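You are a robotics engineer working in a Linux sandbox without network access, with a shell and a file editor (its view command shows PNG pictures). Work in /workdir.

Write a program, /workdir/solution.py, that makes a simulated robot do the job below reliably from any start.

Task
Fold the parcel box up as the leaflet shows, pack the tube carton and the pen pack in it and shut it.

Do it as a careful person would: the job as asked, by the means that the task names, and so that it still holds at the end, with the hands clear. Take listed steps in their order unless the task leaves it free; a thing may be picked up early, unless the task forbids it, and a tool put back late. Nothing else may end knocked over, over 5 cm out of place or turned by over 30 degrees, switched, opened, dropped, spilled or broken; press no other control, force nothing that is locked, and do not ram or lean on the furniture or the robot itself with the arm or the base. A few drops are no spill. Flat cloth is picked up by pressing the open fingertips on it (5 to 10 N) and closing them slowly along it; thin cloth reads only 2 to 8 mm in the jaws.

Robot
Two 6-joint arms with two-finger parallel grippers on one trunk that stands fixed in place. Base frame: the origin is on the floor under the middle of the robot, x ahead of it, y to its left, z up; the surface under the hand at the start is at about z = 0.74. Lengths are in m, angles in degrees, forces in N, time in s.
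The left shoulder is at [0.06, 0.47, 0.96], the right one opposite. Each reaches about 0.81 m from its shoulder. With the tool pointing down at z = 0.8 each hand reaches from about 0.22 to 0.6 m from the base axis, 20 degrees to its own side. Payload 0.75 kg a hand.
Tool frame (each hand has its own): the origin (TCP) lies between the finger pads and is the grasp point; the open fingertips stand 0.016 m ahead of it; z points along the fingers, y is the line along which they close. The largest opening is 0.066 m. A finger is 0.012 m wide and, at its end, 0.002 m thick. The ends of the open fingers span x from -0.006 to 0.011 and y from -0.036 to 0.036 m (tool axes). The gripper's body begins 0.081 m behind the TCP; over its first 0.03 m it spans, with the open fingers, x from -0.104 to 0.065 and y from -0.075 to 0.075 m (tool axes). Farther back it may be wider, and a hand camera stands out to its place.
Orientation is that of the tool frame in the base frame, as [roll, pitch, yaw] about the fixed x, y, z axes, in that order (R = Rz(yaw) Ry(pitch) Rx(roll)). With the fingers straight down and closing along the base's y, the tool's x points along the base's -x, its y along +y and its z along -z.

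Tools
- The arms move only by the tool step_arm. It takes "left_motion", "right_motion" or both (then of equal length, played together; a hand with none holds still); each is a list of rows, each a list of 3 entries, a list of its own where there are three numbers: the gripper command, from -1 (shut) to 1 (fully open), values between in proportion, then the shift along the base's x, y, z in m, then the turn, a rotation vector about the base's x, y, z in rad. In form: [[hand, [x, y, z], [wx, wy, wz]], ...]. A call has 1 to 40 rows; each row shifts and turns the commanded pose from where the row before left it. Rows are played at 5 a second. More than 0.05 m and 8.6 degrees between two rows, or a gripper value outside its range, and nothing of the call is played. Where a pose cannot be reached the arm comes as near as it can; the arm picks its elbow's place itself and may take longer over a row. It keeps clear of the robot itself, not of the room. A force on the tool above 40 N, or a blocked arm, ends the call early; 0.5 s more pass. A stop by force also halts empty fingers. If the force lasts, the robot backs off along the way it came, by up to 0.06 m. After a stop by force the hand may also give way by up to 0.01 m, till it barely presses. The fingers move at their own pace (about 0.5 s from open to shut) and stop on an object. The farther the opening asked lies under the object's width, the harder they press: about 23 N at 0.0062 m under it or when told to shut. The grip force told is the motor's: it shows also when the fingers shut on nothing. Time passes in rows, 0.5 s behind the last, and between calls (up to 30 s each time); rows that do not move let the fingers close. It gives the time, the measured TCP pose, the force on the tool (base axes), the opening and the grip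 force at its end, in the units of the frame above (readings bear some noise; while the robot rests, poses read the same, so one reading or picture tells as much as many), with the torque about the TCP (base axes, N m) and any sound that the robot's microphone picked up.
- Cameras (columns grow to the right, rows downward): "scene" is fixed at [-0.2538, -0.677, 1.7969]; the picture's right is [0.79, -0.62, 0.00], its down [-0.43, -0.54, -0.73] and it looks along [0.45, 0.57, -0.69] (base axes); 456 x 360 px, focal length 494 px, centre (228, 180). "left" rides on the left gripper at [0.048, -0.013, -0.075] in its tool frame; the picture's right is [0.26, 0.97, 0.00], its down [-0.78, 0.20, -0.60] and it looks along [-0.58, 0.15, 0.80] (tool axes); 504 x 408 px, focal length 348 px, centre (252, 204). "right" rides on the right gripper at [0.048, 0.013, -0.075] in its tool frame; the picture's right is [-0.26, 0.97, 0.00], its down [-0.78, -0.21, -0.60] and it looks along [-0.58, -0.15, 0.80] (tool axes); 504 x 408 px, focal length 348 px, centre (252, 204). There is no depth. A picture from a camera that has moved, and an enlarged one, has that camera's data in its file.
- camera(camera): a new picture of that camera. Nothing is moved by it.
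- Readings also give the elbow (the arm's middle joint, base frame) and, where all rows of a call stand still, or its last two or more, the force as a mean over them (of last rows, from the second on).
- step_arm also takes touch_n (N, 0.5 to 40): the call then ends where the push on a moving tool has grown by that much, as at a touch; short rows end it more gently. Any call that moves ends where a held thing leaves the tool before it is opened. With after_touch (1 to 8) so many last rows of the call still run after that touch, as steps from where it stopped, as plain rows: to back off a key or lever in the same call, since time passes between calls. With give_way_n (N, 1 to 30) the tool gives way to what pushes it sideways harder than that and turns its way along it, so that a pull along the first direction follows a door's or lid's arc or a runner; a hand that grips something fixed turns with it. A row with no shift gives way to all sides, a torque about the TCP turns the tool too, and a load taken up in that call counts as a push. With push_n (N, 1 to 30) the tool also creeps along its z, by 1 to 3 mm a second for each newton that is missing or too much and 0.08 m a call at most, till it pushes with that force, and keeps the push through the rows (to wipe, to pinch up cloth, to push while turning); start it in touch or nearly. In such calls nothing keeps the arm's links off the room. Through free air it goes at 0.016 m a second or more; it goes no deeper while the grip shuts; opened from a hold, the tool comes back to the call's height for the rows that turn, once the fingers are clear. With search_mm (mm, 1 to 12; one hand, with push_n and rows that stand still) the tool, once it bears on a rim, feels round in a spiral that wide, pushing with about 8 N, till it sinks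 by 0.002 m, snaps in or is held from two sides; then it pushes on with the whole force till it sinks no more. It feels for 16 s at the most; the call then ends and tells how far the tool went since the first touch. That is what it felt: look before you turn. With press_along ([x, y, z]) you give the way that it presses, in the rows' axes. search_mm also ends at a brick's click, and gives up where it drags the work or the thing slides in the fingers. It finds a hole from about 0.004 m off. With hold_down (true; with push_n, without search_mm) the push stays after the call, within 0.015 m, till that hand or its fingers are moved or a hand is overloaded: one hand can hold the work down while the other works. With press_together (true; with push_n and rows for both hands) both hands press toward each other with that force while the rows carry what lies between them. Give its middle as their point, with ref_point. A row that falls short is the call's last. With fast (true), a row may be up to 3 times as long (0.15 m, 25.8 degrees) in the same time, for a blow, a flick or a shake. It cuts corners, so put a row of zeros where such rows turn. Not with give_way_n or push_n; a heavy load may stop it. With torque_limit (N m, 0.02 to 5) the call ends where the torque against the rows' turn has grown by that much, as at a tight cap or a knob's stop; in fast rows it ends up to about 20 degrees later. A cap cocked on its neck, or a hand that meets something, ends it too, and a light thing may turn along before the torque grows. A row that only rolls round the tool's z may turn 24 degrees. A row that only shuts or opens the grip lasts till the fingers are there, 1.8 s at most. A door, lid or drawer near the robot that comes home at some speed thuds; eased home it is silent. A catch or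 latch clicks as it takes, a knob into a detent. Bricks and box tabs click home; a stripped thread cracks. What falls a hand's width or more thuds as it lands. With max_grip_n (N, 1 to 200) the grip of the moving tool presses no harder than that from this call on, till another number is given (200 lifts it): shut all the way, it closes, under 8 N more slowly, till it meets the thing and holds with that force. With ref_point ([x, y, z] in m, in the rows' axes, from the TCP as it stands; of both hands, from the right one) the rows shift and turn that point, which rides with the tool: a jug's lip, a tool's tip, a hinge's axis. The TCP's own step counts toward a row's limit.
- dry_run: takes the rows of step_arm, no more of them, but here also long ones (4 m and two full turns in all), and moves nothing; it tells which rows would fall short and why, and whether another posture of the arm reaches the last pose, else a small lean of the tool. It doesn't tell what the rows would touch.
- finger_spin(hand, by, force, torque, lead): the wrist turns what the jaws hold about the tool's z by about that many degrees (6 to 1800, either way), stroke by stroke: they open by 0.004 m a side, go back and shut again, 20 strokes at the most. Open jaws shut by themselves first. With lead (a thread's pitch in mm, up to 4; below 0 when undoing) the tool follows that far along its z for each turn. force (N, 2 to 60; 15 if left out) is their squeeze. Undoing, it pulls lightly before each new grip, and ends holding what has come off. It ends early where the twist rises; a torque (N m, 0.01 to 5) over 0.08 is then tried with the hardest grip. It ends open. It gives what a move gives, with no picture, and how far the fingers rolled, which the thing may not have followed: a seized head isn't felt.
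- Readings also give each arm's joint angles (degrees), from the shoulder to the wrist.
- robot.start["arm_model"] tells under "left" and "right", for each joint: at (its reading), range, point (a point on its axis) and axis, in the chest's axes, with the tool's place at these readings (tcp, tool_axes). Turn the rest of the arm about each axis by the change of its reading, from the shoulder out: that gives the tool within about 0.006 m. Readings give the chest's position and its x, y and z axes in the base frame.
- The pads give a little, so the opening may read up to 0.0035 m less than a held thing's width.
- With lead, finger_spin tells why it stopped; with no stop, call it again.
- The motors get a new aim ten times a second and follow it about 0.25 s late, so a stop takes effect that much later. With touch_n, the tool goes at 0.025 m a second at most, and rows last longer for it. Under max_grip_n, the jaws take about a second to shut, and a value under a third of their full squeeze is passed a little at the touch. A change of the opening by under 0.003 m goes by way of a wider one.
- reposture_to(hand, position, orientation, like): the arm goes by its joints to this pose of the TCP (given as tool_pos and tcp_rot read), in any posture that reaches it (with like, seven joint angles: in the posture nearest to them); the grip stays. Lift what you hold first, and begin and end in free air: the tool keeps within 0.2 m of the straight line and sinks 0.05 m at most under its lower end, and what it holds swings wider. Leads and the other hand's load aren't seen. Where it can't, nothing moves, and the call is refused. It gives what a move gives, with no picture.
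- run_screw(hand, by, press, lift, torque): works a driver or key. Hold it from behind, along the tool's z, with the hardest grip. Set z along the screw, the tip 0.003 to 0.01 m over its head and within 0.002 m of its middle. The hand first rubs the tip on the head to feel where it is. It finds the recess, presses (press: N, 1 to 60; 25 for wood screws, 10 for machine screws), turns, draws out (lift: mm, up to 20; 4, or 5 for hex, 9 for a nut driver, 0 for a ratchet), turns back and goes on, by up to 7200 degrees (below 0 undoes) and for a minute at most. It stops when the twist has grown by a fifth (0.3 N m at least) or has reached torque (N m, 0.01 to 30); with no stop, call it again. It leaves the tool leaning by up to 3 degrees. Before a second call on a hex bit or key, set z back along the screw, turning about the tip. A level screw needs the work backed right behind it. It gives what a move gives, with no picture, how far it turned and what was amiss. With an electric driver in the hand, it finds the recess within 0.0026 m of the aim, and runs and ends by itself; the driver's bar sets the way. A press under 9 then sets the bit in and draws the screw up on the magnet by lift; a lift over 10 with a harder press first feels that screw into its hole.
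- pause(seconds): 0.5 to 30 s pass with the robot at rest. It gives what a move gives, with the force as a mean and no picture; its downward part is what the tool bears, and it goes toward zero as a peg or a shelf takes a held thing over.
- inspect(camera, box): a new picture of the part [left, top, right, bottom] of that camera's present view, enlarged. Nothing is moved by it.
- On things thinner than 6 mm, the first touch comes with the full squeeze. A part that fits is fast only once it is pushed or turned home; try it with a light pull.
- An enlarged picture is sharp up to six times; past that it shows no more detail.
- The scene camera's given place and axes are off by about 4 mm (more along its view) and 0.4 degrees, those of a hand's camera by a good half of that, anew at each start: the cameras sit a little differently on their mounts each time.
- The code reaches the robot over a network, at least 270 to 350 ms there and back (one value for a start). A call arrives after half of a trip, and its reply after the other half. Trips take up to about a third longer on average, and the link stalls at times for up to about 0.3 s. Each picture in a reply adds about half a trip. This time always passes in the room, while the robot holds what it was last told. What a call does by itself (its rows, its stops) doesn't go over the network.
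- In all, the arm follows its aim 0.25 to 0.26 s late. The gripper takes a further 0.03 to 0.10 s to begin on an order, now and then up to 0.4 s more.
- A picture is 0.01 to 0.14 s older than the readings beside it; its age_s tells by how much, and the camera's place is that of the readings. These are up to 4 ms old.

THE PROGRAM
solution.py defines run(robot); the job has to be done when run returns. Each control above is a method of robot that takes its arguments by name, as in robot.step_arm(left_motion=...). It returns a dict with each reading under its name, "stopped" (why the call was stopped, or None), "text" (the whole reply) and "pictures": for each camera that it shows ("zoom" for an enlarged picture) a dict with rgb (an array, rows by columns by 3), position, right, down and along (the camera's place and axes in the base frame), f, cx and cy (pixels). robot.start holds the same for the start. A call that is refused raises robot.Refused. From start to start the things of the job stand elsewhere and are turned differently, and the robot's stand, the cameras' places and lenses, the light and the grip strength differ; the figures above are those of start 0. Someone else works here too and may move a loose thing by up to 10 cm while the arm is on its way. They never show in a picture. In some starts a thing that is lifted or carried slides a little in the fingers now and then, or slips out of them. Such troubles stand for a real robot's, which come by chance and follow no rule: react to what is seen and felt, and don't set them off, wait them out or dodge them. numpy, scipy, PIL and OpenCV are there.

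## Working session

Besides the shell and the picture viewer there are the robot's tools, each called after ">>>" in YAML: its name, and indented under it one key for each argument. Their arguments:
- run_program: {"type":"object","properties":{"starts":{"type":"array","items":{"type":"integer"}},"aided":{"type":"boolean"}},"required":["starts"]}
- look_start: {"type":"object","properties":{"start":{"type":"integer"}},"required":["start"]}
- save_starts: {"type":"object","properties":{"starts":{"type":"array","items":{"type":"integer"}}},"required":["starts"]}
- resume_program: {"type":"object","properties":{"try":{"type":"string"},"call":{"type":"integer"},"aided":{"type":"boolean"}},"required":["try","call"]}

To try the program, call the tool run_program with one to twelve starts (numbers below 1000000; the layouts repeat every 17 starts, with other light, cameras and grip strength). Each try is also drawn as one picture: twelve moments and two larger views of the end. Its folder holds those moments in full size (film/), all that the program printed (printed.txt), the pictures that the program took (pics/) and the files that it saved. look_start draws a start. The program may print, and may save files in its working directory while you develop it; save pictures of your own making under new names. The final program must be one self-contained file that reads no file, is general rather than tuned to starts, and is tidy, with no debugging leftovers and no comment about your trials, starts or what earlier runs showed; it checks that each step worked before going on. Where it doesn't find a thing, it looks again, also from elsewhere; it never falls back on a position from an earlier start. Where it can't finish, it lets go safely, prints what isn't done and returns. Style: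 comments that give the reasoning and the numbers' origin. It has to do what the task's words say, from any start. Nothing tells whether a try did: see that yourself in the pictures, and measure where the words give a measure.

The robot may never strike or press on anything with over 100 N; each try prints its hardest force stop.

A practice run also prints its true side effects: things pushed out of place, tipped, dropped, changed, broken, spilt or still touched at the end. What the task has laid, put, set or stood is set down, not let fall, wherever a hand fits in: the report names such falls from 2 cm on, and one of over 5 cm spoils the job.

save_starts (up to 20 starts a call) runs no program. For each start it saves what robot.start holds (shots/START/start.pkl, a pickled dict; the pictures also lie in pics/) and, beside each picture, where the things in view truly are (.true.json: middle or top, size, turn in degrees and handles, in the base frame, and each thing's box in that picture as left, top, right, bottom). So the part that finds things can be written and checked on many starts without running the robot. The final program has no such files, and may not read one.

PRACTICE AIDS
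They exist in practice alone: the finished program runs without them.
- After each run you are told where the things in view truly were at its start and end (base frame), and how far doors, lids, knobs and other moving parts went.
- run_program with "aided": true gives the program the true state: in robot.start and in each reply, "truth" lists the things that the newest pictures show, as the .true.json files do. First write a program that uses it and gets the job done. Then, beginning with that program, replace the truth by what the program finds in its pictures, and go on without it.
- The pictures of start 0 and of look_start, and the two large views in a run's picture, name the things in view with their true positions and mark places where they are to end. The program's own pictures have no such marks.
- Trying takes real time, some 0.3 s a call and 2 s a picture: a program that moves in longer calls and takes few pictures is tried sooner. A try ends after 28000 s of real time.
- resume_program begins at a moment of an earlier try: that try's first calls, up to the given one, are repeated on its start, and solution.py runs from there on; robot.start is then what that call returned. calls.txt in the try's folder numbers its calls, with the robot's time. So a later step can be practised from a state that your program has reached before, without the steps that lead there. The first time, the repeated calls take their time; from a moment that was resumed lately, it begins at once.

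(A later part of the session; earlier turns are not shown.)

```bash
cd /workdir && cat src/core.py
```

```text
import math
import re

import cv2
import numpy as np
from scipy.optimize import least_squares
from scipy.spatial.transform import Rotation

TABLE = 0.74
UP = np.array([0.0, 0.0, 1.0])


class Trouble(Exception):
    """A step did not work; the message says which."""


def turn(vector):
    return Rotation.from_rotvec(vector).as_matrix()


def turn_vector(matrix):
    return Rotation.from_matrix(matrix).as_rotvec()


def unit(vector):
    return np.asarray(vector, float) / np.linalg.norm(vector)


def sin(degrees):
    return math.sin(math.radians(degrees))


def cos(degrees):
    return math.cos(math.radians(degrees))


def tool_axes(along, side):
    """The tool's orientation: fingers along `along`, camera toward `side`."""
    z = unit(along)
    x = unit(side - z * np.dot(side, z))
    return np.stack([x, np.cross(z, x), z], 1)


# ---------------------------------------------------------------------------
# The arms
# ---------------------------------------------------------------------------

# Link lengths as in robot.start["arm_model"]. The upper arm has a 60 mm dog-leg.
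UPPER_ARM, DOG_LEG, FOREARM, WRIST_TO_TCP = 0.30594, math.atan2(0.06, 0.3), 0.300, 0.1997
SHOULDER = {"left": np.array([0.06, 0.47, 0.96]), "right": np.array([0.06, -0.47, 0.96])}
JOINT_RANGE = np.radians([[-173, 173], [-102, 68], [4, 176], [-173, 173], [-103, 124], [-173, 173]])
WRIST_TO_TOOL = np.array([[0, 0, 1.0], [0, 1, 0], [-1, 0, 0]])
TIP = 0.016         # the fingertips stand this far ahead of the TCP
WIDEST = 0.066
# Measured on the arms: how far each joint trails its aim through friction, and
# its stiffness in N m/rad.
DEAD_BAND = np.radians([0.15, 0.7, 0.45, 0.2, 0.35, 0.3])
STIFFNESS = np.array([73.0, 200, 220, 60, 120, 20])


def rot_x(a):
    c, s = math.cos(a), math.sin(a)
    return np.array([[1, 0, 0], [0, c, -s], [0, s, c]])


def rot_y(a):
    c, s = math.cos(a), math.sin(a)
    return np.array([[c, 0, s], [0, 1, 0], [-s, 0, c]])


def rot_z(a):
    c, s = math.cos(a), math.sin(a)
    return np.array([[c, -s, 0], [s, c, 0], [0, 0, 1]])


def forward(name, q, jacobian=False):
    """TCP position and orientation (and the Jacobian) for six joint angles."""
    waist = rot_z(q[0])
    elbow = SHOULDER[name] + waist @ rot_y(q[1] + DOG_LEG) @ [0, 0, UPPER_ARM]
    fore = waist @ rot_y(q[1] + q[2] - math.pi / 2)
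    wrist = elbow + fore[:, 0] * FOREARM
    rolled = fore @ rot_x(q[3])
    R = rolled @ rot_y(q[4]) @ rot_x(q[5]) @ WRIST_TO_TOOL
    p = wrist + R[:, 2] * WRIST_TO_TCP
    if not jacobian:
        return p, R
    axes = np.array([UP, waist[:, 1], waist[:, 1], fore[:, 0], rolled[:, 1], R[:, 2]])
    pivots = np.array([SHOULDER[name], SHOULDER[name], elbow, wrist, wrist, wrist])
    return np.vstack([np.cross(axes, p - pivots).T, axes.T])


def inverse(name, p, R):
    """Joint angles for a TCP pose, elbow up and wrist bent down; None if out of range."""
    d = p - R[:, 2] * WRIST_TO_TCP - SHOULDER[name]
    out, reach = math.hypot(d[0], d[1]), np.linalg.norm(d)
    if not 0.15 < reach < UPPER_ARM + FOREARM - 0.002:
        return None
    upper = math.atan2(out, d[2]) - math.acos(
        (UPPER_ARM ** 2 + reach ** 2 - FOREARM ** 2) / (2 * UPPER_ARM * reach))
    waist = math.atan2(d[1], d[0])
    pitch = math.atan2(UPPER_ARM * math.cos(upper) - d[2], out - UPPER_ARM * math.sin(upper))
    M = (rot_z(waist) @ rot_y(pitch)).T @ R @ WRIST_TO_TOOL.T
    q = np.array([waist, upper - DOG_LEG, pitch + math.pi / 2 - upper + DOG_LEG,
                  math.atan2(M[1, 0], -M[2, 0]), math.acos(np.clip(M[0, 0], -1, 1)),
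                  math.atan2(M[0, 1], M[0, 2])])
    return q if ((JOINT_RANGE[:, 0] < q) & (q < JOINT_RANGE[:, 1])).all() else None


class Way:
    """A waypoint; what is left out stays as it was.

    `point` is where the middle between the fingertips goes or, with `finger`
    (a direction), the inner edge of the fingertip on that side. `push` is the
    force that the hand is to exert there.
    """

    def __init__(self, point=None, R=None, opening=None, push=None, finger=None, rows=None):
        self.point, self.R, self.opening = point, R, opening
        self.push, self.finger, self.rows = push, finger, rows


def tip_offset(R, opening, finger):
    """From the TCP to the fingertip that a Way names, in the base frame."""
    side = 0 if finger is None else np.sign(R[:, 1] @ finger)
    return R @ [0, side * max(opening, 0) / 2, TIP]


class Arm:
    """One arm: turns wanted true poses and forces into rows for step_arm.

    Three things stand between command and fingertip. The joints read a little
    wrong (`offsets`, found with the hand camera). They sag (`sag`, learned
    whenever the hand rests in free air). And they trail and give like springs
    with friction, which is added to the command beforehand; that is also how
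    the hand is made to push with a given force.
    """

    def __init__(self, name, reading):
        self.name = name
        self.offsets, self.mount = np.zeros(6), np.zeros(6)
        self.sag = np.zeros(6)
        self.drag = np.zeros(6)     # the way each joint last moved, -1 to 1
        self.read(reading)
        self.opening = self.width
        self.restart()
        if "pictures" in reading and name in reading["pictures"]:
            picture = reading["pictures"][name]
            self.grey = np.ones(3)
            self.camera_p = (picture["position"] - self.read_p) @ self.read_R
            self.camera_R = self.read_R.T @ camera_axes(picture)

    def read(self, reading):
        name = self.name
        self.read_p = np.array(reading[name + "_tool_pos"])
        self.read_R = Rotation.from_euler("xyz", reading[name + "_tcp_rot"], degrees=True).as_matrix()
        q = np.radians(reading[name + "_joint angles"])[[0, 1, 3, 4, 5, 6]]
        self.q = q * [-1, 1, 1, -1, 1, -1] if name == "left" else q     # the left arm reads mirrored
        self.force = np.array(reading[name + "_ft_force"])
        self.width = reading[name + "_grip_width"]
        shift, twist = self.misreading(self.q)
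        self.p, self.R = self.read_p + shift, twist @ self.read_R

    def correct(self, offsets, mount):
        """Take on a new calibration; the hand is then to stay where it truly is."""
        self.offsets, self.mount = offsets, mount
        shift, twist = self.misreading(self.q)
        p, R = self.read_p + shift, twist @ self.read_R
        self.aim_p, self.aim_R = self.aim_p + p - self.p, R @ self.R.T @ self.aim_R
        self.p, self.R = p, R

    def misreading(self, q):
        p, R = forward(self.name, q)
        true_p, true_R = forward(self.name, q + self.offsets)
        return true_p - p, true_R @ R.T

    def restart(self):
        """Take the present pose as aim and command, as the robot does after a stop."""
        self.sent_p, self.sent_R = self.read_p.copy(), self.read_R.copy()
        self.aim_p, self.aim_R, self.push = self.p.copy(), self.R.copy(), np.zeros(3)
        self.want_p, self.want_R, self.want_q = self.read_p.copy(), self.read_R.copy(), self.q.copy()
        self.command = (self.opening, self.sent_p, self.sent_R)
        self.sag = np.zeros(6)

    def tip(self, finger=None):
        return self.p + tip_offset(self.R, self.width, finger)

    def aimed_tip(self, finger=None):
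        return self.aim_p + tip_offset(self.aim_R, self.opening, finger)

    def row(self, p, R, opening, push):
        q = inverse(self.name, p, R)
        if q is None:
            raise Trouble(f"the {self.name} hand cannot reach {np.round(p, 3)}")
        self.aim_p, self.aim_R, self.opening, self.push = p, R, opening, push
        shift, twist = self.misreading(q)
        self.want_p, self.want_R = p - shift - self.sag[:3], turn(-self.sag[3:]) @ twist.T @ R
        want_q = inverse(self.name, self.want_p, self.want_R)
        if want_q is not None:
            self.drag = np.clip(self.drag + (want_q - self.want_q) / math.radians(0.1), -1, 1)
            self.want_q = want_q
        J = forward(self.name, q, jacobian=True)
        lead = J @ (DEAD_BAND * self.drag + J[:3].T @ push / STIFFNESS)
        # The gripper makes steps under 3 mm by way of a wider opening, so they are saved up.
        grip = opening if abs(opening - self.command[0]) > 0.0032 or opening == 0 else self.command[0]
        self.command = (grip, self.want_p + lead[:3], turn(lead[3:]) @ self.want_R)
        return self.command

    def send(self, command):
        """The row of step_arm that takes the robot's commanded pose on to `command`."""
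        grip, p, R = command
        shift, twist = p - self.sent_p, turn_vector(R @ self.sent_R.T)
        part = 1 / max(1, np.linalg.norm(shift) / 0.049, np.linalg.norm(twist) / math.radians(8.5))
        self.sent_p, self.sent_R = self.sent_p + part * shift, turn(part * twist) @ self.sent_R
        return [float(np.clip(2 * grip / WIDEST - 1, -1, 1)), (part * shift).tolist(), (part * twist).tolist()]

    def rows(self, ways, step):
        """Commands through the waypoints, `step` metres, 6 degrees and 4 N a row at most."""
        rows = []
        for way in ways:
            R0, opening0, push0 = self.aim_R, self.opening, self.push
            point0 = self.aimed_tip(way.finger)
            point = point0 if way.point is None else np.asarray(way.point, float)
            twist = np.zeros(3) if way.R is None else turn_vector(way.R @ R0.T)
            opening = opening0 if way.opening is None else way.opening
            push = push0 if way.push is None else np.asarray(way.push, float)
            count = way.rows or math.ceil(max(1, np.linalg.norm(point - point0) / step,
                                              np.linalg.norm(twist) / math.radians(6),
                                              np.linalg.norm(push - push0) / 4))
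            for part in np.arange(1, count + 1) / count:
                R, now = turn(twist * part) @ R0, opening0 + (opening - opening0) * part
                p = point0 + (point - point0) * part - tip_offset(R, now, way.finger)
                rows.append(self.row(p, R, now, push0 + (push - push0) * part))
        return rows

    def swing(self, way):
        """Waypoints to `way` along a straight line in joint space, which keeps the wrist in range."""
        opening = self.opening if way.opening is None else way.opening
        goal = way.point - tip_offset(way.R, opening, way.finger)
        q0, q1 = inverse(self.name, self.aim_p, self.aim_R), inverse(self.name, goal, way.R)
        if q0 is None or q1 is None:
            raise Trouble(f"the {self.name} hand cannot reach {np.round(goal, 3)}")
        count = math.ceil(max(1, np.abs(q1 - q0).max() / 0.1))
        ways = []
        for part in np.arange(1, count + 1) / count:
            p, R = forward(self.name, q0 + (q1 - q0) * part)
            p[2] = max(p[2], min(self.aim_p[2], goal[2]))
            ways.append(Way(p + R[:, 2] * TIP, R, opening))
        return ways

    def learn_sag(self):
        # Only most of the error is taken up: joints that reverse overshoot a little.
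        sag = np.r_[self.read_p - self.want_p, turn_vector(self.read_R @ self.want_R.T)]
        self.sag += 0.75 * (sag - self.sag)


class Rig:
    """Both arms."""

    def __init__(self, robot):
        self.robot = robot
        self.arms = {name: Arm(name, robot.start) for name in SHOULDER}
        self.reply = robot.start

    def move(self, plans, step=0.03):
        """Play {arm: waypoints} together. Raises Trouble if the robot stops the call."""
        saved = {arm: dict(vars(arm)) for arm in plans}
        try:
            rows = {arm: arm.rows([ways] if isinstance(ways, Way) else ways, step)
                    for arm, ways in plans.items()}
        except Trouble:
            for arm in plans:
                vars(arm).update(saved[arm])
            raise
        count, done = max(map(len, rows.values())), 0
        while done < count:
            part = range(done, min(done + 40, count))
            self.reply = self.robot.step_arm(**{
                arm.name + "_motion": [arm.send(own[min(i, len(own) - 1)]) for i in part]
                for arm, own in rows.items()})
            done = part.stop
            for arm in self.arms.values():
                arm.read(self.reply)
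            short = [line for line in self.reply["text"].splitlines() if "out of reach" in line]
            why = self.reply["stopped"] or (short[0] if short else "")
            if "held thing left" in why:
                # Card that slides out from between two pushing fingers counts as
                # lost. Both hands then rest where they are: go on from there.
                row = re.search(r"row (\d+)", why)
                done = part.start + int(row[1]) if row else done
                count = max(count, done + 2)
                for arm in self.arms.values():
                    arm.sent_p, arm.sent_R = arm.read_p, arm.read_R
                    rows.setdefault(arm, [arm.command])
            elif why:
                for arm in self.arms.values():
                    arm.restart()
                raise Trouble(why)

    def settle(self, *arms, within=0.0012):
        """In free air: learn the sag and close in on the aim."""
        for _ in range(3):
            for arm in arms:
                if np.linalg.norm(arm.force) > 12:
                    raise Trouble(f"the {arm.name} hand met something on its way")
                arm.learn_sag()
            off = [arm for arm in arms
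                   if np.linalg.norm(arm.tip() - arm.aimed_tip()) > within
                   or np.linalg.norm(turn_vector(arm.R @ arm.aim_R.T)) > 0.025]
            if not off:
                return
            self.move({arm: Way(rows=2) for arm in off})
            arms = off

    def insist(self, directions, most, within=0.001):
        """Push each of {arm: direction} harder, up to `most` newtons, till it is at its aim that way."""
        for _ in range(6):
            plans = {}
            for arm, direction in directions.items():
                short = (arm.aimed_tip() - arm.tip()) @ direction
                give = np.sum((direction @ forward(arm.name, arm.q, jacobian=True)[:3]) ** 2 / STIFFNESS)
                now = arm.push @ direction
                more = np.clip(now + 0.9 * short / give, 0, most) - now
                if abs(short) > within and abs(more) > 0.1:
                    plans[arm] = Way(push=arm.push + more * direction, rows=2)
            if not plans:
                return
            self.move(plans)

    def travel(self, plans, height, within=0.0012):
        """Take {arm: waypoint} up to `height` above the table, across and down to the waypoint."""
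        moves = {}
        for arm, way in plans.items():
            saved = dict(vars(arm))
            start = arm.aimed_tip()
            ways = [Way(push=np.zeros(3))] if arm.push.any() else []
            if start[2] < TABLE + height:
                ways.append(Way(np.r_[start[:2], TABLE + height]))
            try:
                arm.rows(ways, 0.03)
                above = np.r_[way.point[:2], max(way.point[2], TABLE + height)]
                ways += arm.swing(Way(above, way.R, way.opening, finger=way.finger))
            finally:
                vars(arm).update(saved)
            moves[arm] = ways + [Way(way.point, finger=way.finger)]
        self.move(moves)
        self.settle(*plans, within=within)

    def pause(self, seconds):
        self.reply = self.robot.pause(seconds=seconds)
        for arm in self.arms.values():
            arm.read(self.reply)

    def picture(self, camera, box=None):
        reply = (self.robot.camera(camera=camera) if box is None
                 else self.robot.inspect(camera=camera, box=[int(round(x)) for x in box]))
        return next(iter(reply["pictures"].values()))
```

```bash
cd /workdir && cat src/box.py src/fold.py
```

```text
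# ---------------------------------------------------------------------------
# The box
# ---------------------------------------------------------------------------

# The blank as measured in the cameras' pictures, in mm, in its own frame: the
# origin is on the table under the middle of the base, v points to the front
# wall and u to the side wall that is farther from the robot. Each panel has its
# parent, a point on its crease, the way it sticks out, and its outline.
CARD = 2.6


def _both(half):
    return half + [(-u, v) for u, v in reversed(half)]


PANELS = {
    "base": (None, None, None, _both([(91.3, 81.3), (91.3, -81.3)])),
    "front": ("base", (0, 81.3), (0, 1), _both([(92.8, 126.6), (92.8, 87), (91.3, 81.3)])),
    "top": ("front", (0, 126.6), (0, 1), _both([(88.7, 133.3), (88.7, 126.6)])),
    "inner": ("top", (0, 133.3), (0, 1), _both([(32, 176.5), (34, 179.4), (66, 179.4), (68, 176.5),
                                                (86, 176.5), (88.7, 133.3)])),
    "back": ("base", (0, -81.3), (0, -1), _both([(91.2, -81.3), (91.2, -127.5)])),
    "lid": ("back", (0, -127.5), (0, -1), _both([(86.8, -127.5), (86.8, -279.5)])),
    "flap": ("lid", (0, -279.5), (0, -1), _both([(82.7, -279.5), (70.8, -317.1)])),
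}
SIDE_NAME = {1: "far", -1: "near"}
for _s, _name in SIDE_NAME.items():
    for _part, _parent, _crease, _out, _outline in (
            ("side", "base", (91.3, 0), (1, 0), [(91.3, 78.5), (136.6, 78.5), (136.6, -79), (91.3, -79)]),
            ("front ear", _name + " side", (0, 78.5), (0, 1),
             [(94.5, 136.9), (124.5, 136.9), (134.7, 117), (134.7, 78.5), (94.5, 78.5)]),
            ("back ear", _name + " side", (0, -79), (0, -1),
             [(94.4, -79), (134.7, -79), (134.7, -111.2), (124.6, -131.2), (94.4, -131.2)]),
            ("wing", "lid", (86.8, 0), (1, 0),
             [(86.8, -133.5), (93.5, -135), (101.5, -140.5), (109, -148), (116.5, -159.5),
              (124.1, -174.5), (124.1, -259.7), (86.8, -273.8)])):
        PANELS[f"{_name} {_part}"] = (_parent, (_s * _crease[0], _crease[1]), (_s * _out[0], _out[1]),
                                      [(_s * u, v) for u, v in _outline][::_s])


class Box:
    """Where the blank lies and how far each crease is folded, in degrees."""

    def __init__(self, x, y, heading):
        self.place = np.array([x, y, heading], float)   # heading: direction of v, in rad
        self.angle = {name: 0.0 for name in PANELS}

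    def copy(self):
        other = Box(*self.place)
        other.angle = dict(self.angle)
        return other

    @property
    def flip(self):
        """1 if the front wall points to the robot's left, else -1; the work is then mirrored."""
        return 1 if math.sin(self.place[2]) > 0 else -1

    @property
    def axes(self):
        c, s = math.cos(self.place[2]), math.sin(self.place[2])
        return np.array([[s * self.flip, c, 0], [-c * self.flip, s, 0], [0, 0, 1]])

    def at(self, u, v, z):
        return np.r_[self.place[:2], TABLE] + self.axes @ [u, v, z] / 1000

    def along(self, u, v, z):
        return self.axes @ np.array([u, v, z], float)

    def local(self, point):
        return (point - np.r_[self.place[:2], TABLE]) @ self.axes * 1000

    def hand(self, lean_u, lean_v, camera):
        """Fingers down, the hand leaning toward +u and +v by so many degrees, its camera toward (u, v)."""
        up = self.along(math.tan(math.radians(lean_u)), math.tan(math.radians(lean_v)), 1)
        return tool_axes(-up, self.along(*camera, 0))

    def frame(self, name):
        """(R, t): a point X of the flat blank is now at R X + t, in the box's frame."""
        parent, crease, out, _ = PANELS[name]
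        if parent is None:
            return np.eye(3), np.zeros(3)
        R0, t0 = self.frame(parent)
        pivot = np.array([*crease, CARD / 2])
        a = math.radians(self.angle[name])
        R = rot_x(a * out[1]) if out[1] else rot_y(-a * out[0])
        return R0 @ R, R0 @ (pivot - R @ pivot) + t0

    def on(self, name, u, v, z=CARD / 2):
        """Where a point of the flat blank is now, in the base frame."""
        R, t = self.frame(name)
        return self.at(*(R @ [u, v, z] + t))

    def arc(self, name, angle, radius, along, gap=0.0):
        """A point `gap` mm off a panel's outer face, were the panel folded to `angle`.

        It lies `radius` from the crease, and at the flat blank's u or v = `along` on it.
        """
        parent, crease, out, _ = PANELS[name]
        R, t = self.frame(parent)
        pivot = np.array([along, crease[1], CARD / 2] if out[1] else [crease[0], along, CARD / 2])
        point = pivot + radius * (np.array([*out, 0]) * cos(angle) + UP * sin(angle))
        return self.at(*(R @ point + t)) - self.normal(name, angle) * (CARD / 2 + gap) / 1000

    def normal(self, name, angle):
        """The way to push a panel that stands at `angle` to fold it farther."""
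        parent, _, out, _ = PANELS[name]
        return self.axes @ self.frame(parent)[0] @ (UP * cos(angle) - np.array([*out, 0]) * sin(angle))


# ---------------------------------------------------------------------------
# Folding
# ---------------------------------------------------------------------------

NO_PUSH = np.zeros(3)
HOLD_N = 18
PARK = {"left": np.array([0.25, 0.50, 0.98]), "right": np.array([0.25, -0.45, 0.98])}
DOWN = tool_axes(-UP, np.array([-1.0, 0, 0]))


def rest_angle(most):
    """Where a crease comes to rest after it was folded to `most` degrees (measured on the card)."""
    return max(0.69 * most - 14, 0)


class Folder:
    """The moves that fold the blank. One hand holds it down while the other works."""

    def __init__(self, rig, box):
        self.rig, self.box = rig, box

    def hand(self, side):
        """The hand at the front wall's end (1) or at the lid's end (-1) of the blank."""
        return self.rig.arms["left" if side * self.box.flip > 0 else "right"]

    def park(self, *arms):
        self.rig.travel({arm: Way(PARK[arm.name], DOWN) for arm in arms}, 0.12, within=0.02)

    def press(self, arm, u, v, force=HOLD_N):
        """From just above, set the shut fingertips on the card and bear down."""
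        self.rig.move({arm: [Way(self.box.at(u, v, CARD + 5)), Way(push=-force * UP), Way(rows=2)]}, 0.004)

    def release(self, arm):
        """Stop bearing down and lift the fingertips clear."""
        self.rig.move({arm: [Way(push=NO_PUSH), Way(arm.aimed_tip() + 0.012 * UP)]}, 0.01)

    def grip_ear(self, s):
        """Prise up a front ear by friction on its cut end, and grip it once it stands."""
        box, rig = self.box, self.rig
        arm, holder = self.hand(1), self.hand(-1)
        ear, out, hold = SIDE_NAME[s] + " front ear", box.along(0, 1, 0), (46 if s > 0 else -58, -25)

        def at(angle, radius=58):
            return box.arc(ear, angle, radius, 109 * s) + 0.0017 * UP

        rig.travel({arm: Way(at(0, 68) + 0.01 * UP, box.hand(0, 10, (-1, 0)), 0.045, finger=out),
                    holder: Way(box.at(*hold, 16), box.hand(0, -42, (-1, 0)), 0)}, 0.08)
        self.press(holder, *hold)
        rig.move({arm: [Way(at(0, 63), finger=out), Way(push=-6 * UP)]}, 0.003)
        rig.move({arm: [Way(push=-5 * out - 6 * UP), Way(at(0), finger=out),
                        Way(push=-14 * out - 6 * UP, rows=3), Way(push=-14 * out, rows=3)],
                  holder: [Way(rows=3), Way(push=7 * out - HOLD_N * UP, rows=4)]}, 0.003)
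        self.tell("pushed", arm, holder)
        rig.move({arm: [Way(at(angle), finger=out, push=force * box.normal(ear, angle + 90) + 2.5 * box.normal(ear, angle))
                        for angle, force in ((14, 14), (28, 13), (40, 11), (50, 8))]}, 0.002)
        self.tell("prised", arm)
        rig.move({arm: [Way(at(50, 66), finger=out, push=NO_PUSH), Way(box.at(109 * s, 146, 30), finger=out),
                        Way(box.at(109 * s, 146, 7), finger=out)], holder: Way(push=-HOLD_N * UP, rows=4)}, 0.008)
        self.tell("rest", arm)
        box.angle[ear] = 88
        rig.move({arm: [Way(box.at(109 * s, 130, 9), finger=out)]
                       + [Way(at(angle) - 0.018 * UP, finger=out, push=-2 * out) for angle in (40, 55)]
                       + [Way(box.on(ear, 109 * s, 119), box.hand(0, 0, (-1, 0)))]}, 0.005)
        self.tell("centred", arm)
        rig.move({arm: [Way(opening=0, push=NO_PUSH, rows=1), Way(rows=3)]})
        self.tell("gripped", arm)
        if arm.width < 0.001:
            raise Trouble("the ear is not in the jaws")

    def pull_side(self, s):
        """Tip a side wall up by its gripped ear, so that it keeps a bend."""
        box, rig = self.box, self.rig
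        arm, holder = self.hand(1), self.hand(-1)
        name, ear = SIDE_NAME[s] + " side", SIDE_NAME[s] + " front ear"

        def at(angle, force):
            box.angle[name] = angle
            return Way(box.on(ear, 109 * s, 119), box.hand(-0.8 * angle * s, 0, (-1, 0)), push=force * box.normal(name, angle + 30))

        rig.move({arm: [at(angle, 4) for angle in (15, 30, 45, 60)],
                  holder: Way(push=box.along(2 * s, 0, -HOLD_N), rows=4)}, 0.004)
        self.tell("pulled", arm, holder)
        rig.move({arm: [at(30, 0), Way(opening=0.045, rows=1), Way(rows=2), Way(box.at(80 * s, 85, 75))],
                  holder: Way(push=-HOLD_N * UP, rows=4)}, 0.008)
        self.tell("let go", arm)
        box.angle[name], box.angle[ear] = 25, 48

    def straighten_ear(self, arm, s):
        """With the side wall upright against the outer finger, sweep its front ear back with the inner one."""
        box = self.box
        out = box.along(s, 0, 0)

        def rolled(angle):
            outer = box.along(s * cos(angle), -sin(angle), 0)
            R = box.hand(0, 0, (-sin(angle), -s * cos(angle)))
            return Way(box.at(s * (93 + 10 * sin(angle)), 66, 31), R, 0.045, -8 * out, finger=outer)

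        self.rig.move({arm: rolled(0)}, 0.003)
        self.tell("upright", arm)
        self.rig.move({arm: [rolled(angle) for angle in (15, 30, 45, 60, 75, 92)] + [Way(rows=2)]}, 0.003)
        self.tell("straight", arm)
        self.rig.move({arm: [rolled(angle) for angle in range(60, -1, -15)]}, 0.006)
        self.tell("straight", arm)

    def fold_over(self, arm, name, along, length, most):
        """Fold an upright panel on to `most` degrees and let it spring back."""
        box, rig = self.box, self.rig
        inward = box.normal(name, 90)
        out = -inward

        def at(angle):
            return box.arc(name, angle, 0.73 * length, along) + 0.0017 * UP

        rig.move({arm: [Way(at(angle), finger=out, push=7 * box.normal(name, angle), opening=0.025)
                        for angle in np.linspace(90, most, 7)] + [Way(rows=2)]}, 0.004)
        rig.pause(10)
        self.tell("over", arm)
        box.angle[name] = rest_angle(most - 10)
        rig.move({arm: [Way(at(angle), finger=out, push=NO_PUSH) for angle in np.linspace(most, 70, 7)]
                       + [Way(at(70) + 0.04 * UP, finger=out)]}, 0.01)
        self.tell("up", arm)

    def drag(self, x, y, heading):
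        """Slide the blank to a new place under the open fingertips of one hand."""
        box, rig = self.box, self.rig
        goal = box.copy()
        goal.place = np.array([x, y, heading])
        arm = self.hand(1)
        rig.travel({arm: Way(box.at(0, 40, 16), box.hand(0, 0, (-1, 0)), 0.06)}, 0.08)
        rig.move({arm: [Way(box.at(0, 40, CARD + 3)), Way(push=-8 * UP), Way(rows=2)]}, 0.004)
        self.tell("on", arm)
        friction = 3.5 * unit(goal.at(0, 40, 0) - box.at(0, 40, 0))
        rig.move({arm: [Way(push=friction - 8 * UP), Way(goal.at(0, 40, CARD + 3), goal.hand(0, 0, (-1, 0))),
                        Way(push=-8 * UP, rows=2)]}, 0.008)
        self.tell("dragged", arm)
        rig.move({arm: [Way(push=NO_PUSH), Way(goal.at(0, 40, 30))]}, 0.01)
        box.place = goal.place

    def fold_side(self, s):
        box, rig = self.box, self.rig
        name = SIDE_NAME[s] + " side"
        arm, holder = self.hand(1), self.hand(-1)
        out = box.along(s, 0, 0)
        self.grip_ear(s)
        self.pull_side(s)
        self.hold(holder, -30 * s, 0, force=HOLD_N)
        rig.travel({arm: Way(box.at(144 * s, 60, 8), box.hand(8 * s, 0, (0, -s)), 0.06, finger=out)}, 0.075, within=0.002)
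        rig.move({arm: [Way(box.arc(name, angle, 45, 60) - 0.012 * UP, finger=out, push=-force * out)
                        for angle, force in ((25, 2), (45, 5), (60, 7), (75, 7))]}, 0.005)
        self.tell("75", arm)
        self.straighten_ear(arm, s)
        self.fold_over(arm, name, 62, 45, 147)
        self.release(holder)

    def fold_ears(self, end):
        """Grip each ear at the front (1) or the back (-1), turn it in past square and let it spring back."""
        box, rig = self.box, self.rig
        arm, holder = self.hand(end), self.hand(-end)
        hold, radius = (0, -50 * end), 39 if end > 0 else 34
        for s in (-1, 1):
            name = f"{SIDE_NAME[s]} {'front' if end > 0 else 'back'} ear"
            box.angle[SIDE_NAME[s] + " side"] = 86

            def at(angle, opening=None, force=0.0):
                R = box.hand(0, 6 * end, (-sin(angle), s * end * cos(angle)))
                return Way(box.arc(name, angle, radius, 113 * s, -CARD / 2), R, opening, force * box.normal(name, angle))

            plans = {arm: at(-10, 0.05)}
            if s < 0:
                plans[holder] = Way(box.at(*hold, 16), box.hand(0, -40 * end, (-1, 0)), 0)
            rig.travel(plans, 0.07, within=0.002)
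            if s < 0:
                self.press(holder, *hold)
            rig.move({arm: [Way(opening=0, rows=1), Way(rows=2)]
                           + [at(angle, force=2) for angle in np.linspace(0, 143, 12)] + [Way(rows=2)]}, 0.008)
            rig.pause(3)
            self.tell(name, arm)
            box.angle[name] = 85
            rig.move({arm: [at(angle) for angle in np.linspace(130, 85, 4)]
                           + [Way(opening=0.03, rows=1), Way(rows=2), Way(at(85).point + 0.045 * UP)]}, 0.014)
            self.tell(name, arm)
        self.release(holder)

    def bend_front(self):
        """Lift the blank by its near wall, lay a finger under the front wall and give that a bend."""
        box, rig = self.box, self.rig
        arm, holder = self.hand(1), self.hand(-1)
        out = box.along(0, 1, 0)
        grip = box.arc("near side", box.angle["near side"], 22, 0, -CARD / 2)
        rig.travel({holder: Way(grip, box.hand(0, -15, (0, -1)), 0.05),
                    arm: Way(box.at(-35, 195, 10), box.hand(0, 54, (-1, 0)), WIDEST, finger=out)}, 0.08)
        self.tell("there", holder, arm)
        rig.move({holder: [Way(opening=0, rows=1), Way(rows=3), Way(grip + 0.036 * UP)]}, 0.008)
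        self.tell("lifted", holder, arm)
        self.snap("lifted")
        rig.move({arm: [Way(box.at(-35, 195, 8), finger=out), Way(box.at(-35, 157, 8), finger=out)]}, 0.008)
        rig.move({holder: [Way(grip + 0.006 * UP), Way(opening=0.04, rows=1), Way(rows=3), Way(grip + 0.04 * UP)]}, 0.008)
        self.tell("down", holder, arm)
        self.snap("down")

    def hold(self, holder, u, v, lean=-42, force=13):
        """Set the holding hand down at (u, v), or move it there."""
        box, rig = self.box, self.rig
        if holder.push.any():
            rig.move({holder: [Way(push=NO_PUSH), Way(holder.aimed_tip() + 0.012 * UP),
                               Way(box.at(u, v, 18), box.hand(0, lean, (-1, 0)))]}, 0.015)
            rig.settle(holder, within=0.002)
        else:
            near = np.linalg.norm(holder.tip() - box.at(u, v, 18)) < 0.03
            rig.travel({holder: Way(box.at(u, v, 18), box.hand(0, lean, (-1, 0)), 0)}, 0.018 if near else 0.08, within=0.002)
        self.press(holder, u, v, force)

    def curl_front(self):
        """With the front wall on the table, crease its top and the inner wall into a hook."""
        box, rig = self.box, self.rig
        arm, holder = self.hand(1), self.hand(-1)
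        out = box.along(0, 1, 0)

        def at(roll, radius=36, u=0):
            return box.arc("top", roll, radius, u, np.interp(roll, [0, 90, 180], [1, 4, 7]))

        self.hold(holder, 0, 113)
        self.tell("held", holder, arm)
        rig.move({arm: [Way(at(roll, 36, -35), finger=out, push=8 * box.normal("top", roll)) for roll in range(15, 76, 15)]}, 0.004)
        self.tell("roll 75", arm)
        rig.move({arm: [Way(at(30, 36, -35), finger=out, push=NO_PUSH), Way(at(20, 85, -35), finger=out),
                        Way(at(15, 70), box.hand(0, 42, (-1, 0)), 0)]}, 0.012)
        rig.settle(arm, within=0.002)
        self.tell("rest", arm)
        rig.move({arm: [Way(at(15))] + [Way(at(roll), push=8 * box.normal("top", roll)) for roll in np.linspace(40, 110, 6)] + [Way(rows=3)]}, 0.005)
        self.tell("roll 110", arm, holder)
        rig.move({arm: [Way(at(roll), push=NO_PUSH) for roll in (80, 45)] + [Way(box.at(0, 185, 28))]}, 0.01)
        self.tell("rest", arm)
        box.angle["top"] = 52

    def lift_hook(self):
        """Grip the hook and raise it, so that the front wall keeps a bend and a finger fits under it."""
        box, rig = self.box, self.rig
        arm, hook = self.hand(1), box.angle["top"]

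        def grip(front, radius, opening=None):
            box.angle["front"] = front
            lean = max(90 - hook - front, 0)
            return Way(box.arc("top", 90 - lean - front, radius, 0, -CARD / 2), box.hand(0, lean, (-1, 0)), opening)

        rig.travel({arm: grip(0, 65, 0.032)}, 0.09)
        rig.move({arm: [grip(0, 24), Way(opening=0, rows=1), Way(rows=3)] + [grip(front, 24) for front in (10, 20, 30, 40, 48, 56)]}, 0.006)
        self.tell("gripped", arm)
        rig.move({arm: [grip(40, 24), grip(24, 24), Way(opening=0.032, rows=1), Way(rows=3), grip(24, 70)]}, 0.01)
        self.tell("let go", arm)
        box.angle["front"] = 18

    def lock_front(self):
        box, rig = self.box, self.rig
        arm, holder = self.hand(1), self.hand(-1)
        out = box.along(0, 1, 0)
        hook = box.angle["top"]
        rig.move({arm: [Way(box.at(0, 185, 75)), Way(box.at(0, 175, 60), box.hand(0, 55, (-1, 0)), 0.05, finger=-out),
                        Way(box.arc("top", hook, 36, 0, 14), finger=-out)]}, 0.01)
        rig.settle(arm)

        def hooked(front, roll):
            """Where the inner fingertip meets the inner wall, and the way that it pushes."""
            box.angle["front"], box.angle["top"] = front, min(roll - 5, 95)
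            inner = roll - box.angle["top"]
            return box.arc("inner", inner, 31, 0), box.normal("inner", inner)

        ways = []
        for front, roll, force in ((20, 58, 0), (32, 78, 4), (45, 100, 7)):
            point, normal = hooked(front, roll)
            ways.append(Way(point, finger=-out, push=force * normal))
        rig.move({arm: ways}, 0.004)
        self.tell("hooked", arm, holder)

        def claw(front, roll, lean, squeeze):
            (point, down), across = hooked(front, roll), box.along(0, cos(lean), -sin(lean))
            normal = box.normal("front", front)
            width = ((box.arc("front", front, 0, 0) - point) @ normal) / (across @ normal)
            push = np.interp(roll, [hook, 100], [0, 6]) * down + np.interp(roll, [hook, 100, 180], [4, 1, 8]) * normal
            return Way(point + width * across, box.hand(0, lean, (-1, 0)), width - squeeze, push, finger=out)

        for front, roll, lean, squeeze in ((47, 100, 56, 0), (56, 88, 56, 0), (66, 76, 56, 0), (78, 70, 51, 0), (79, 85, 37, 0), (80, 100, 22, 0), (87, 98, 17, 0), (88, 112, 8, 0), (89, 125, 2, 0.001), (90, 140, -3, 0.002),
                                           (90, 155, -6, 0.003), (90, 168, -6, 0.004), (90, 180, -6, 0.004)):
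            if roll == 125:
                rig.move({holder: [Way(push=NO_PUSH), Way(box.at(0, -10, 14)), Way(box.at(0, -80, 70))]}, 0.015)
            rig.move({arm: claw(front, roll, lean, squeeze)}, 0.003)
            self.tell(f"{front}/{roll} O{box.local(arm.tip(out))[1:]}", arm)
            if roll == 140:
                self.snap(f"roll {roll}")
        rig.move({arm: [Way(opening=0, push=NO_PUSH, rows=1), Way(rows=5)]})
        self.tell("pinched", arm)
        box.angle["inner"] = 90
        start = arm.aimed_tip()
        box.angle.update(top=90, front=90)
        for depth in range(4, 17, 2):
            rig.move({arm: [Way(start - depth / 1000 * UP, push=-1.3 * depth * UP), Way(rows=2)]}, 0.002)
            if "click" in rig.reply["text"] or arm.force[2] > 31:
                break
        rig.move({arm: [Way(start, push=NO_PUSH, rows=2), Way(rows=2), Way(opening=0.03, rows=1), Way(rows=2),
                        Way(box.at(0, 78, 70))]}, 0.01)
        self.tell("let go", arm)

    def slide(self, x, y, heading):
        """Grip the locked front wall and slide the box to a new place."""
        box, rig = self.box, self.rig
        arm = self.hand(1)
        rig.travel({arm: Way(box.at(0, 78, 24), box.hand(0, 0, (-1, 0)), 0.04), self.hand(-1): Way(box.at(0, -420, 150), box.hand(0, -45, (-1, 0)))}, 0.09, within=0.002)
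        box.place = np.array([x, y, heading])
        rig.move({arm: [Way(opening=0, rows=1), Way(rows=3), Way(box.at(0, 78, 24), box.hand(0, 0, (-1, 0)))]}, 0.012)
        self.tell("slid", arm)

    def bend_back(self):
        """With the front wall in the jaws, tilt the box, get under the lid and give the back wall a bend."""
        box, rig = self.box, self.rig
        arm, holder = self.hand(-1), self.hand(1)
        out = box.along(0, -1, 0)
        rig.travel({arm: Way(box.at(0, -335, 9), box.hand(0, -54, (-1, 0)), WIDEST, finger=out)}, 0.08, within=0.002)
        rig.move({holder: [Way(box.at(0, 81, 25), box.hand(0, 6, (-1, 0)), rows=4), Way(rows=2)]})
        self.tell("tilted", holder, arm)
        self.snap("tilted")
        rig.move({arm: Way(box.at(0, -294, 9), finger=out)}, 0.008)
        rig.move({holder: [Way(box.at(0, 78, 24), box.hand(0, 0, (-1, 0)), rows=3), Way(opening=0.04, rows=1), Way(rows=2)]})
        self.hold(holder, 0, -40, 10)
        self.tell("held", holder, arm)
        rig.move({arm: [Way(box.arc("back", angle, 205, 0), finger=out, push=2 * box.normal("back", angle))
                        for angle in range(8, 41, 8)] + [Way(rows=3)]}, 0.01)
        self.tell("bent", holder, arm)
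        self.snap("bent")
        rig.move({arm: [Way(box.arc("back", 20, 205, 0), finger=out, push=NO_PUSH),
                        Way(box.at(0, -290, 20), finger=out), Way(box.at(0, -335, 20), finger=out)]}, 0.015)
        box.angle["back"] = 9
        self.release(holder)
        self.tell("rest", holder, arm)

    def fold_tuck(self, name, s):
        """Fold a wing (s = 1 or -1) or the flap (s = 0) of the hovering lid well past square."""
        box, rig = self.box, self.rig
        arm, holder = self.hand(-1), self.hand(1)
        out, hold = box.along(0, -1, 0), (20 * s, -205)
        outside, under, along = ((121 * s, -290), (121 * s, -246), -243) if s else ((0, -335), (0, -302), 0)

        def at(angle, radius, gap, force, lean=None):
            return Way(box.arc(name, angle, radius, along, gap), lean and box.hand(0, -lean, (-1, 0)),
                       push=force * box.normal(name, angle), finger=out)

        rig.travel({arm: Way(box.at(*outside, 9), box.hand(0, -54, (-1, 0)), WIDEST, finger=out),
                    holder: Way(box.on("lid", *hold, 15), box.hand(0, 25, (-1, 0)), 0)}, 0.1, within=0.002)
        rig.move({arm: Way(box.at(*under, 9), finger=out)}, 0.01)
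        rest, above = {part: box.angle[part] for part in ("back", "lid")}, holder.aimed_tip()
        box.angle.update(back=0, lid=0)
        rig.move({holder: [Way(box.at(*hold, CARD + 5)), Way(push=-18 * UP), Way(rows=2)]}, 0.005)
        self.tell("flat", holder, arm)
        gap = 8 if s else 0
        rig.move({arm: [at(angle, 23, gap, 7) for angle in (45, 65, 85)] + [Way(rows=2)]}, 0.003)
        self.tell("85", holder, arm)
        rig.move({arm: [at(60, 25, gap + 6, 0), at(30, 45, 6, 0), at(30, 50, 6, 0, 45), Way(opening=0, finger=out, rows=4), Way(rows=2)]}, 0.008)
        self.tell("shut", holder, arm)
        rig.move({arm: [at(40, 25, 3 + gap, 0)] + [at(angle, 23, 2 + gap * sin(angle), 7) for angle in (60, 80, 100, 120 if s else 132)]}, 0.004)
        self.tell("120", holder, arm)
        if s:
            rig.move({arm: [at(angle, 25, 2 + gap * sin(angle), 7) for angle in (140, 156)] + [Way(rows=2)]}, 0.004)
            rig.pause(5)
        self.tell("over", holder, arm)
        rig.move({arm: [at(angle, 26, 4 + gap * sin(angle), 0) for angle in ((135, 110, 85) if s else (110, 85, 60))]
                       + [Way(box.at(110 * s, -270 if s else -305, 50)), Way(box.at(110 * s, -315, 70))]}, 0.01)
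        rig.move({holder: [Way(push=NO_PUSH), Way(above)]}, 0.01)
        box.angle.update(rest)
        box.angle[name] = 100 if s else 68
        self.tell("up", holder, arm)

    def steady(self):
        """Grip the near wall at its front end, with the hand leaning out of the lid's way."""
        box, rig = self.box, self.rig
        holder = self.hand(1)
        rig.travel({holder: Way(box.at(-91.3, 27, 35), box.hand(0, 49, (0, 1)), 0.04)}, 0.09, within=0.002)
        rig.move({holder: [Way(opening=0, rows=1), Way(rows=3), Way(push=-10 * UP), Way(rows=2)]})
        self.tell("steady", holder)

    def unsteady(self):
        box = self.box
        self.rig.move({self.hand(1): [Way(push=NO_PUSH), Way(opening=0.025, rows=1), Way(rows=2), Way(box.at(-91.3, 120, 100))]}, 0.015)

    def raise_back(self):
        box, rig = self.box, self.rig
        arm, holder = self.hand(-1), self.hand(1)
        out = box.along(0, -1, 0)
        self.steady()
        rig.travel({arm: Way(box.at(0, -335, 35), box.hand(0, -54, (-1, 0)), WIDEST, finger=out)}, 0.1, within=0.002)
        rig.move({arm: [Way(box.at(0, -292, 10), finger=out), Way(box.at(0, -260, 10), finger=out)]}, 0.01)

        def at(back, lid, gap=0):
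            box.angle.update(back=back, lid=lid)
            return Way(box.arc("lid", lid, 128, 0, gap), finger=out)

        rig.move({arm: [at(*way) for way in ((15, 8), (30, 20), (45, 25), (60, 25), (75, 25), (90, 25))] + [Way(rows=3)]}, 0.012)
        self.tell("back up", arm, holder)
        rig.move({arm: [at(75, 15), at(55, 10), at(38, 8, 15), Way(at(38, 8, 15).point + 0.06 * out + 0.045 * UP, finger=out)]}, 0.015)
        box.angle.update(back=40, lid=8)
        self.tell("rest", arm, holder)
        self.unsteady()

    def shut(self):
        box, rig = self.box, self.rig
        arm, tucker = self.hand(-1), self.hand(1)
        out = box.along(0, 1, 0)
        self.steady()

        def at(back, lid, lean=45, gap=0):
            box.angle.update(back=back, lid=lid)
            return Way(box.arc("lid", lid, 100, 0, gap), box.hand(0, -lean, (-1, 0)), 0)

        near = at(box.angle["back"], box.angle["lid"], 72, 15)
        rig.travel({arm: Way(near.point - 0.09 * near.R[:, 2], near.R, 0)}, 0.1, within=0.003)
        rig.move({arm: [near, at(48, 16, 72), at(62, 20, 65), at(76, 22, 58), at(90, 26, 50), at(90, 38), at(90, 49)]}, 0.008)
        self.tell("46", arm, tucker)
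        self.unsteady()
        rig.move({arm: [at(90, 55), at(90, 64)]}, 0.005)
        self.tell("66", arm)
        self.snap("66")

        def claw(lid, flap, gap=0.0, force=None):
            box.angle.update(back=88, lid=lid)
            return Way(box.arc("flap", flap, 25, 0, gap), box.hand(0, 25, (-1, 0)), 0.038,
                       None if force is None else force * box.normal("flap", 100), finger=out)

        rig.travel({tucker: claw(54, 65, 4)}, 0.15, within=0.003)
        rig.move({tucker: [claw(71, 65, 2), Way(rows=2)]}, 0.006)
        rig.settle(tucker)
        self.tell("taken", arm, tucker)
        rig.move({arm: [Way(box.at(0, -20, 110)), Way(box.at(0, -105, 75)), Way(box.at(0, -98, 38))]}, 0.015)
        rig.settle(arm)
        self.tell("behind", arm, tucker)
        rig.move({arm: [Way(box.at(0, -83, 38)), Way(rows=2)]}, 0.004)
        self.tell("backstop", arm, tucker)
        rig.move({tucker: [claw(70, 85, 0, 2), claw(71, 105, 0, 3), Way(rows=2)], arm: Way(push=3 * out, rows=5)}, 0.003)
        self.tell("flap in", arm, tucker)
        rig.insist({arm: out, tucker: -out}, 8)
        self.tell(f"insist {arm.push} {tucker.push}", arm, tucker)
        for lid in (76, 80):
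            rig.move({tucker: [claw(lid, 105), Way(rows=2)]}, 0.003)
            self.tell(f"lid {lid}", arm, tucker)
        self.snap("tucked")
        rig.move({tucker: [Way(push=NO_PUSH), Way(tucker.aimed_tip() + box.along(0, 0.012, 0.002)), Way(rows=2)],
                  arm: Way(push=NO_PUSH, rows=4)}, 0.004)
        self.tell("eased", arm, tucker)
        rig.move({tucker: [Way(box.at(0, 85, 100)), Way(box.at(0, 55, 100), box.hand(0, 20, (-1, 0)), 0)]}, 0.01)
        self.tell("free", arm, tucker)
        rig.move({tucker: [Way(box.at(0, 55, 70)), Way(box.at(0, 55, 49), push=-3 * UP), Way(rows=3)]}, 0.004)
        self.tell("home", arm, tucker)
        rig.move({tucker: [Way(push=NO_PUSH), Way(box.at(0, 55, 90))]}, 0.008)
        self.tell("top off", arm, tucker)
        rig.move({arm: [Way(push=NO_PUSH), Way(box.at(0, -120, 50))]}, 0.008)
        box.angle.update(back=88, lid=92, flap=85)
        self.tell("back off", arm, tucker)
```

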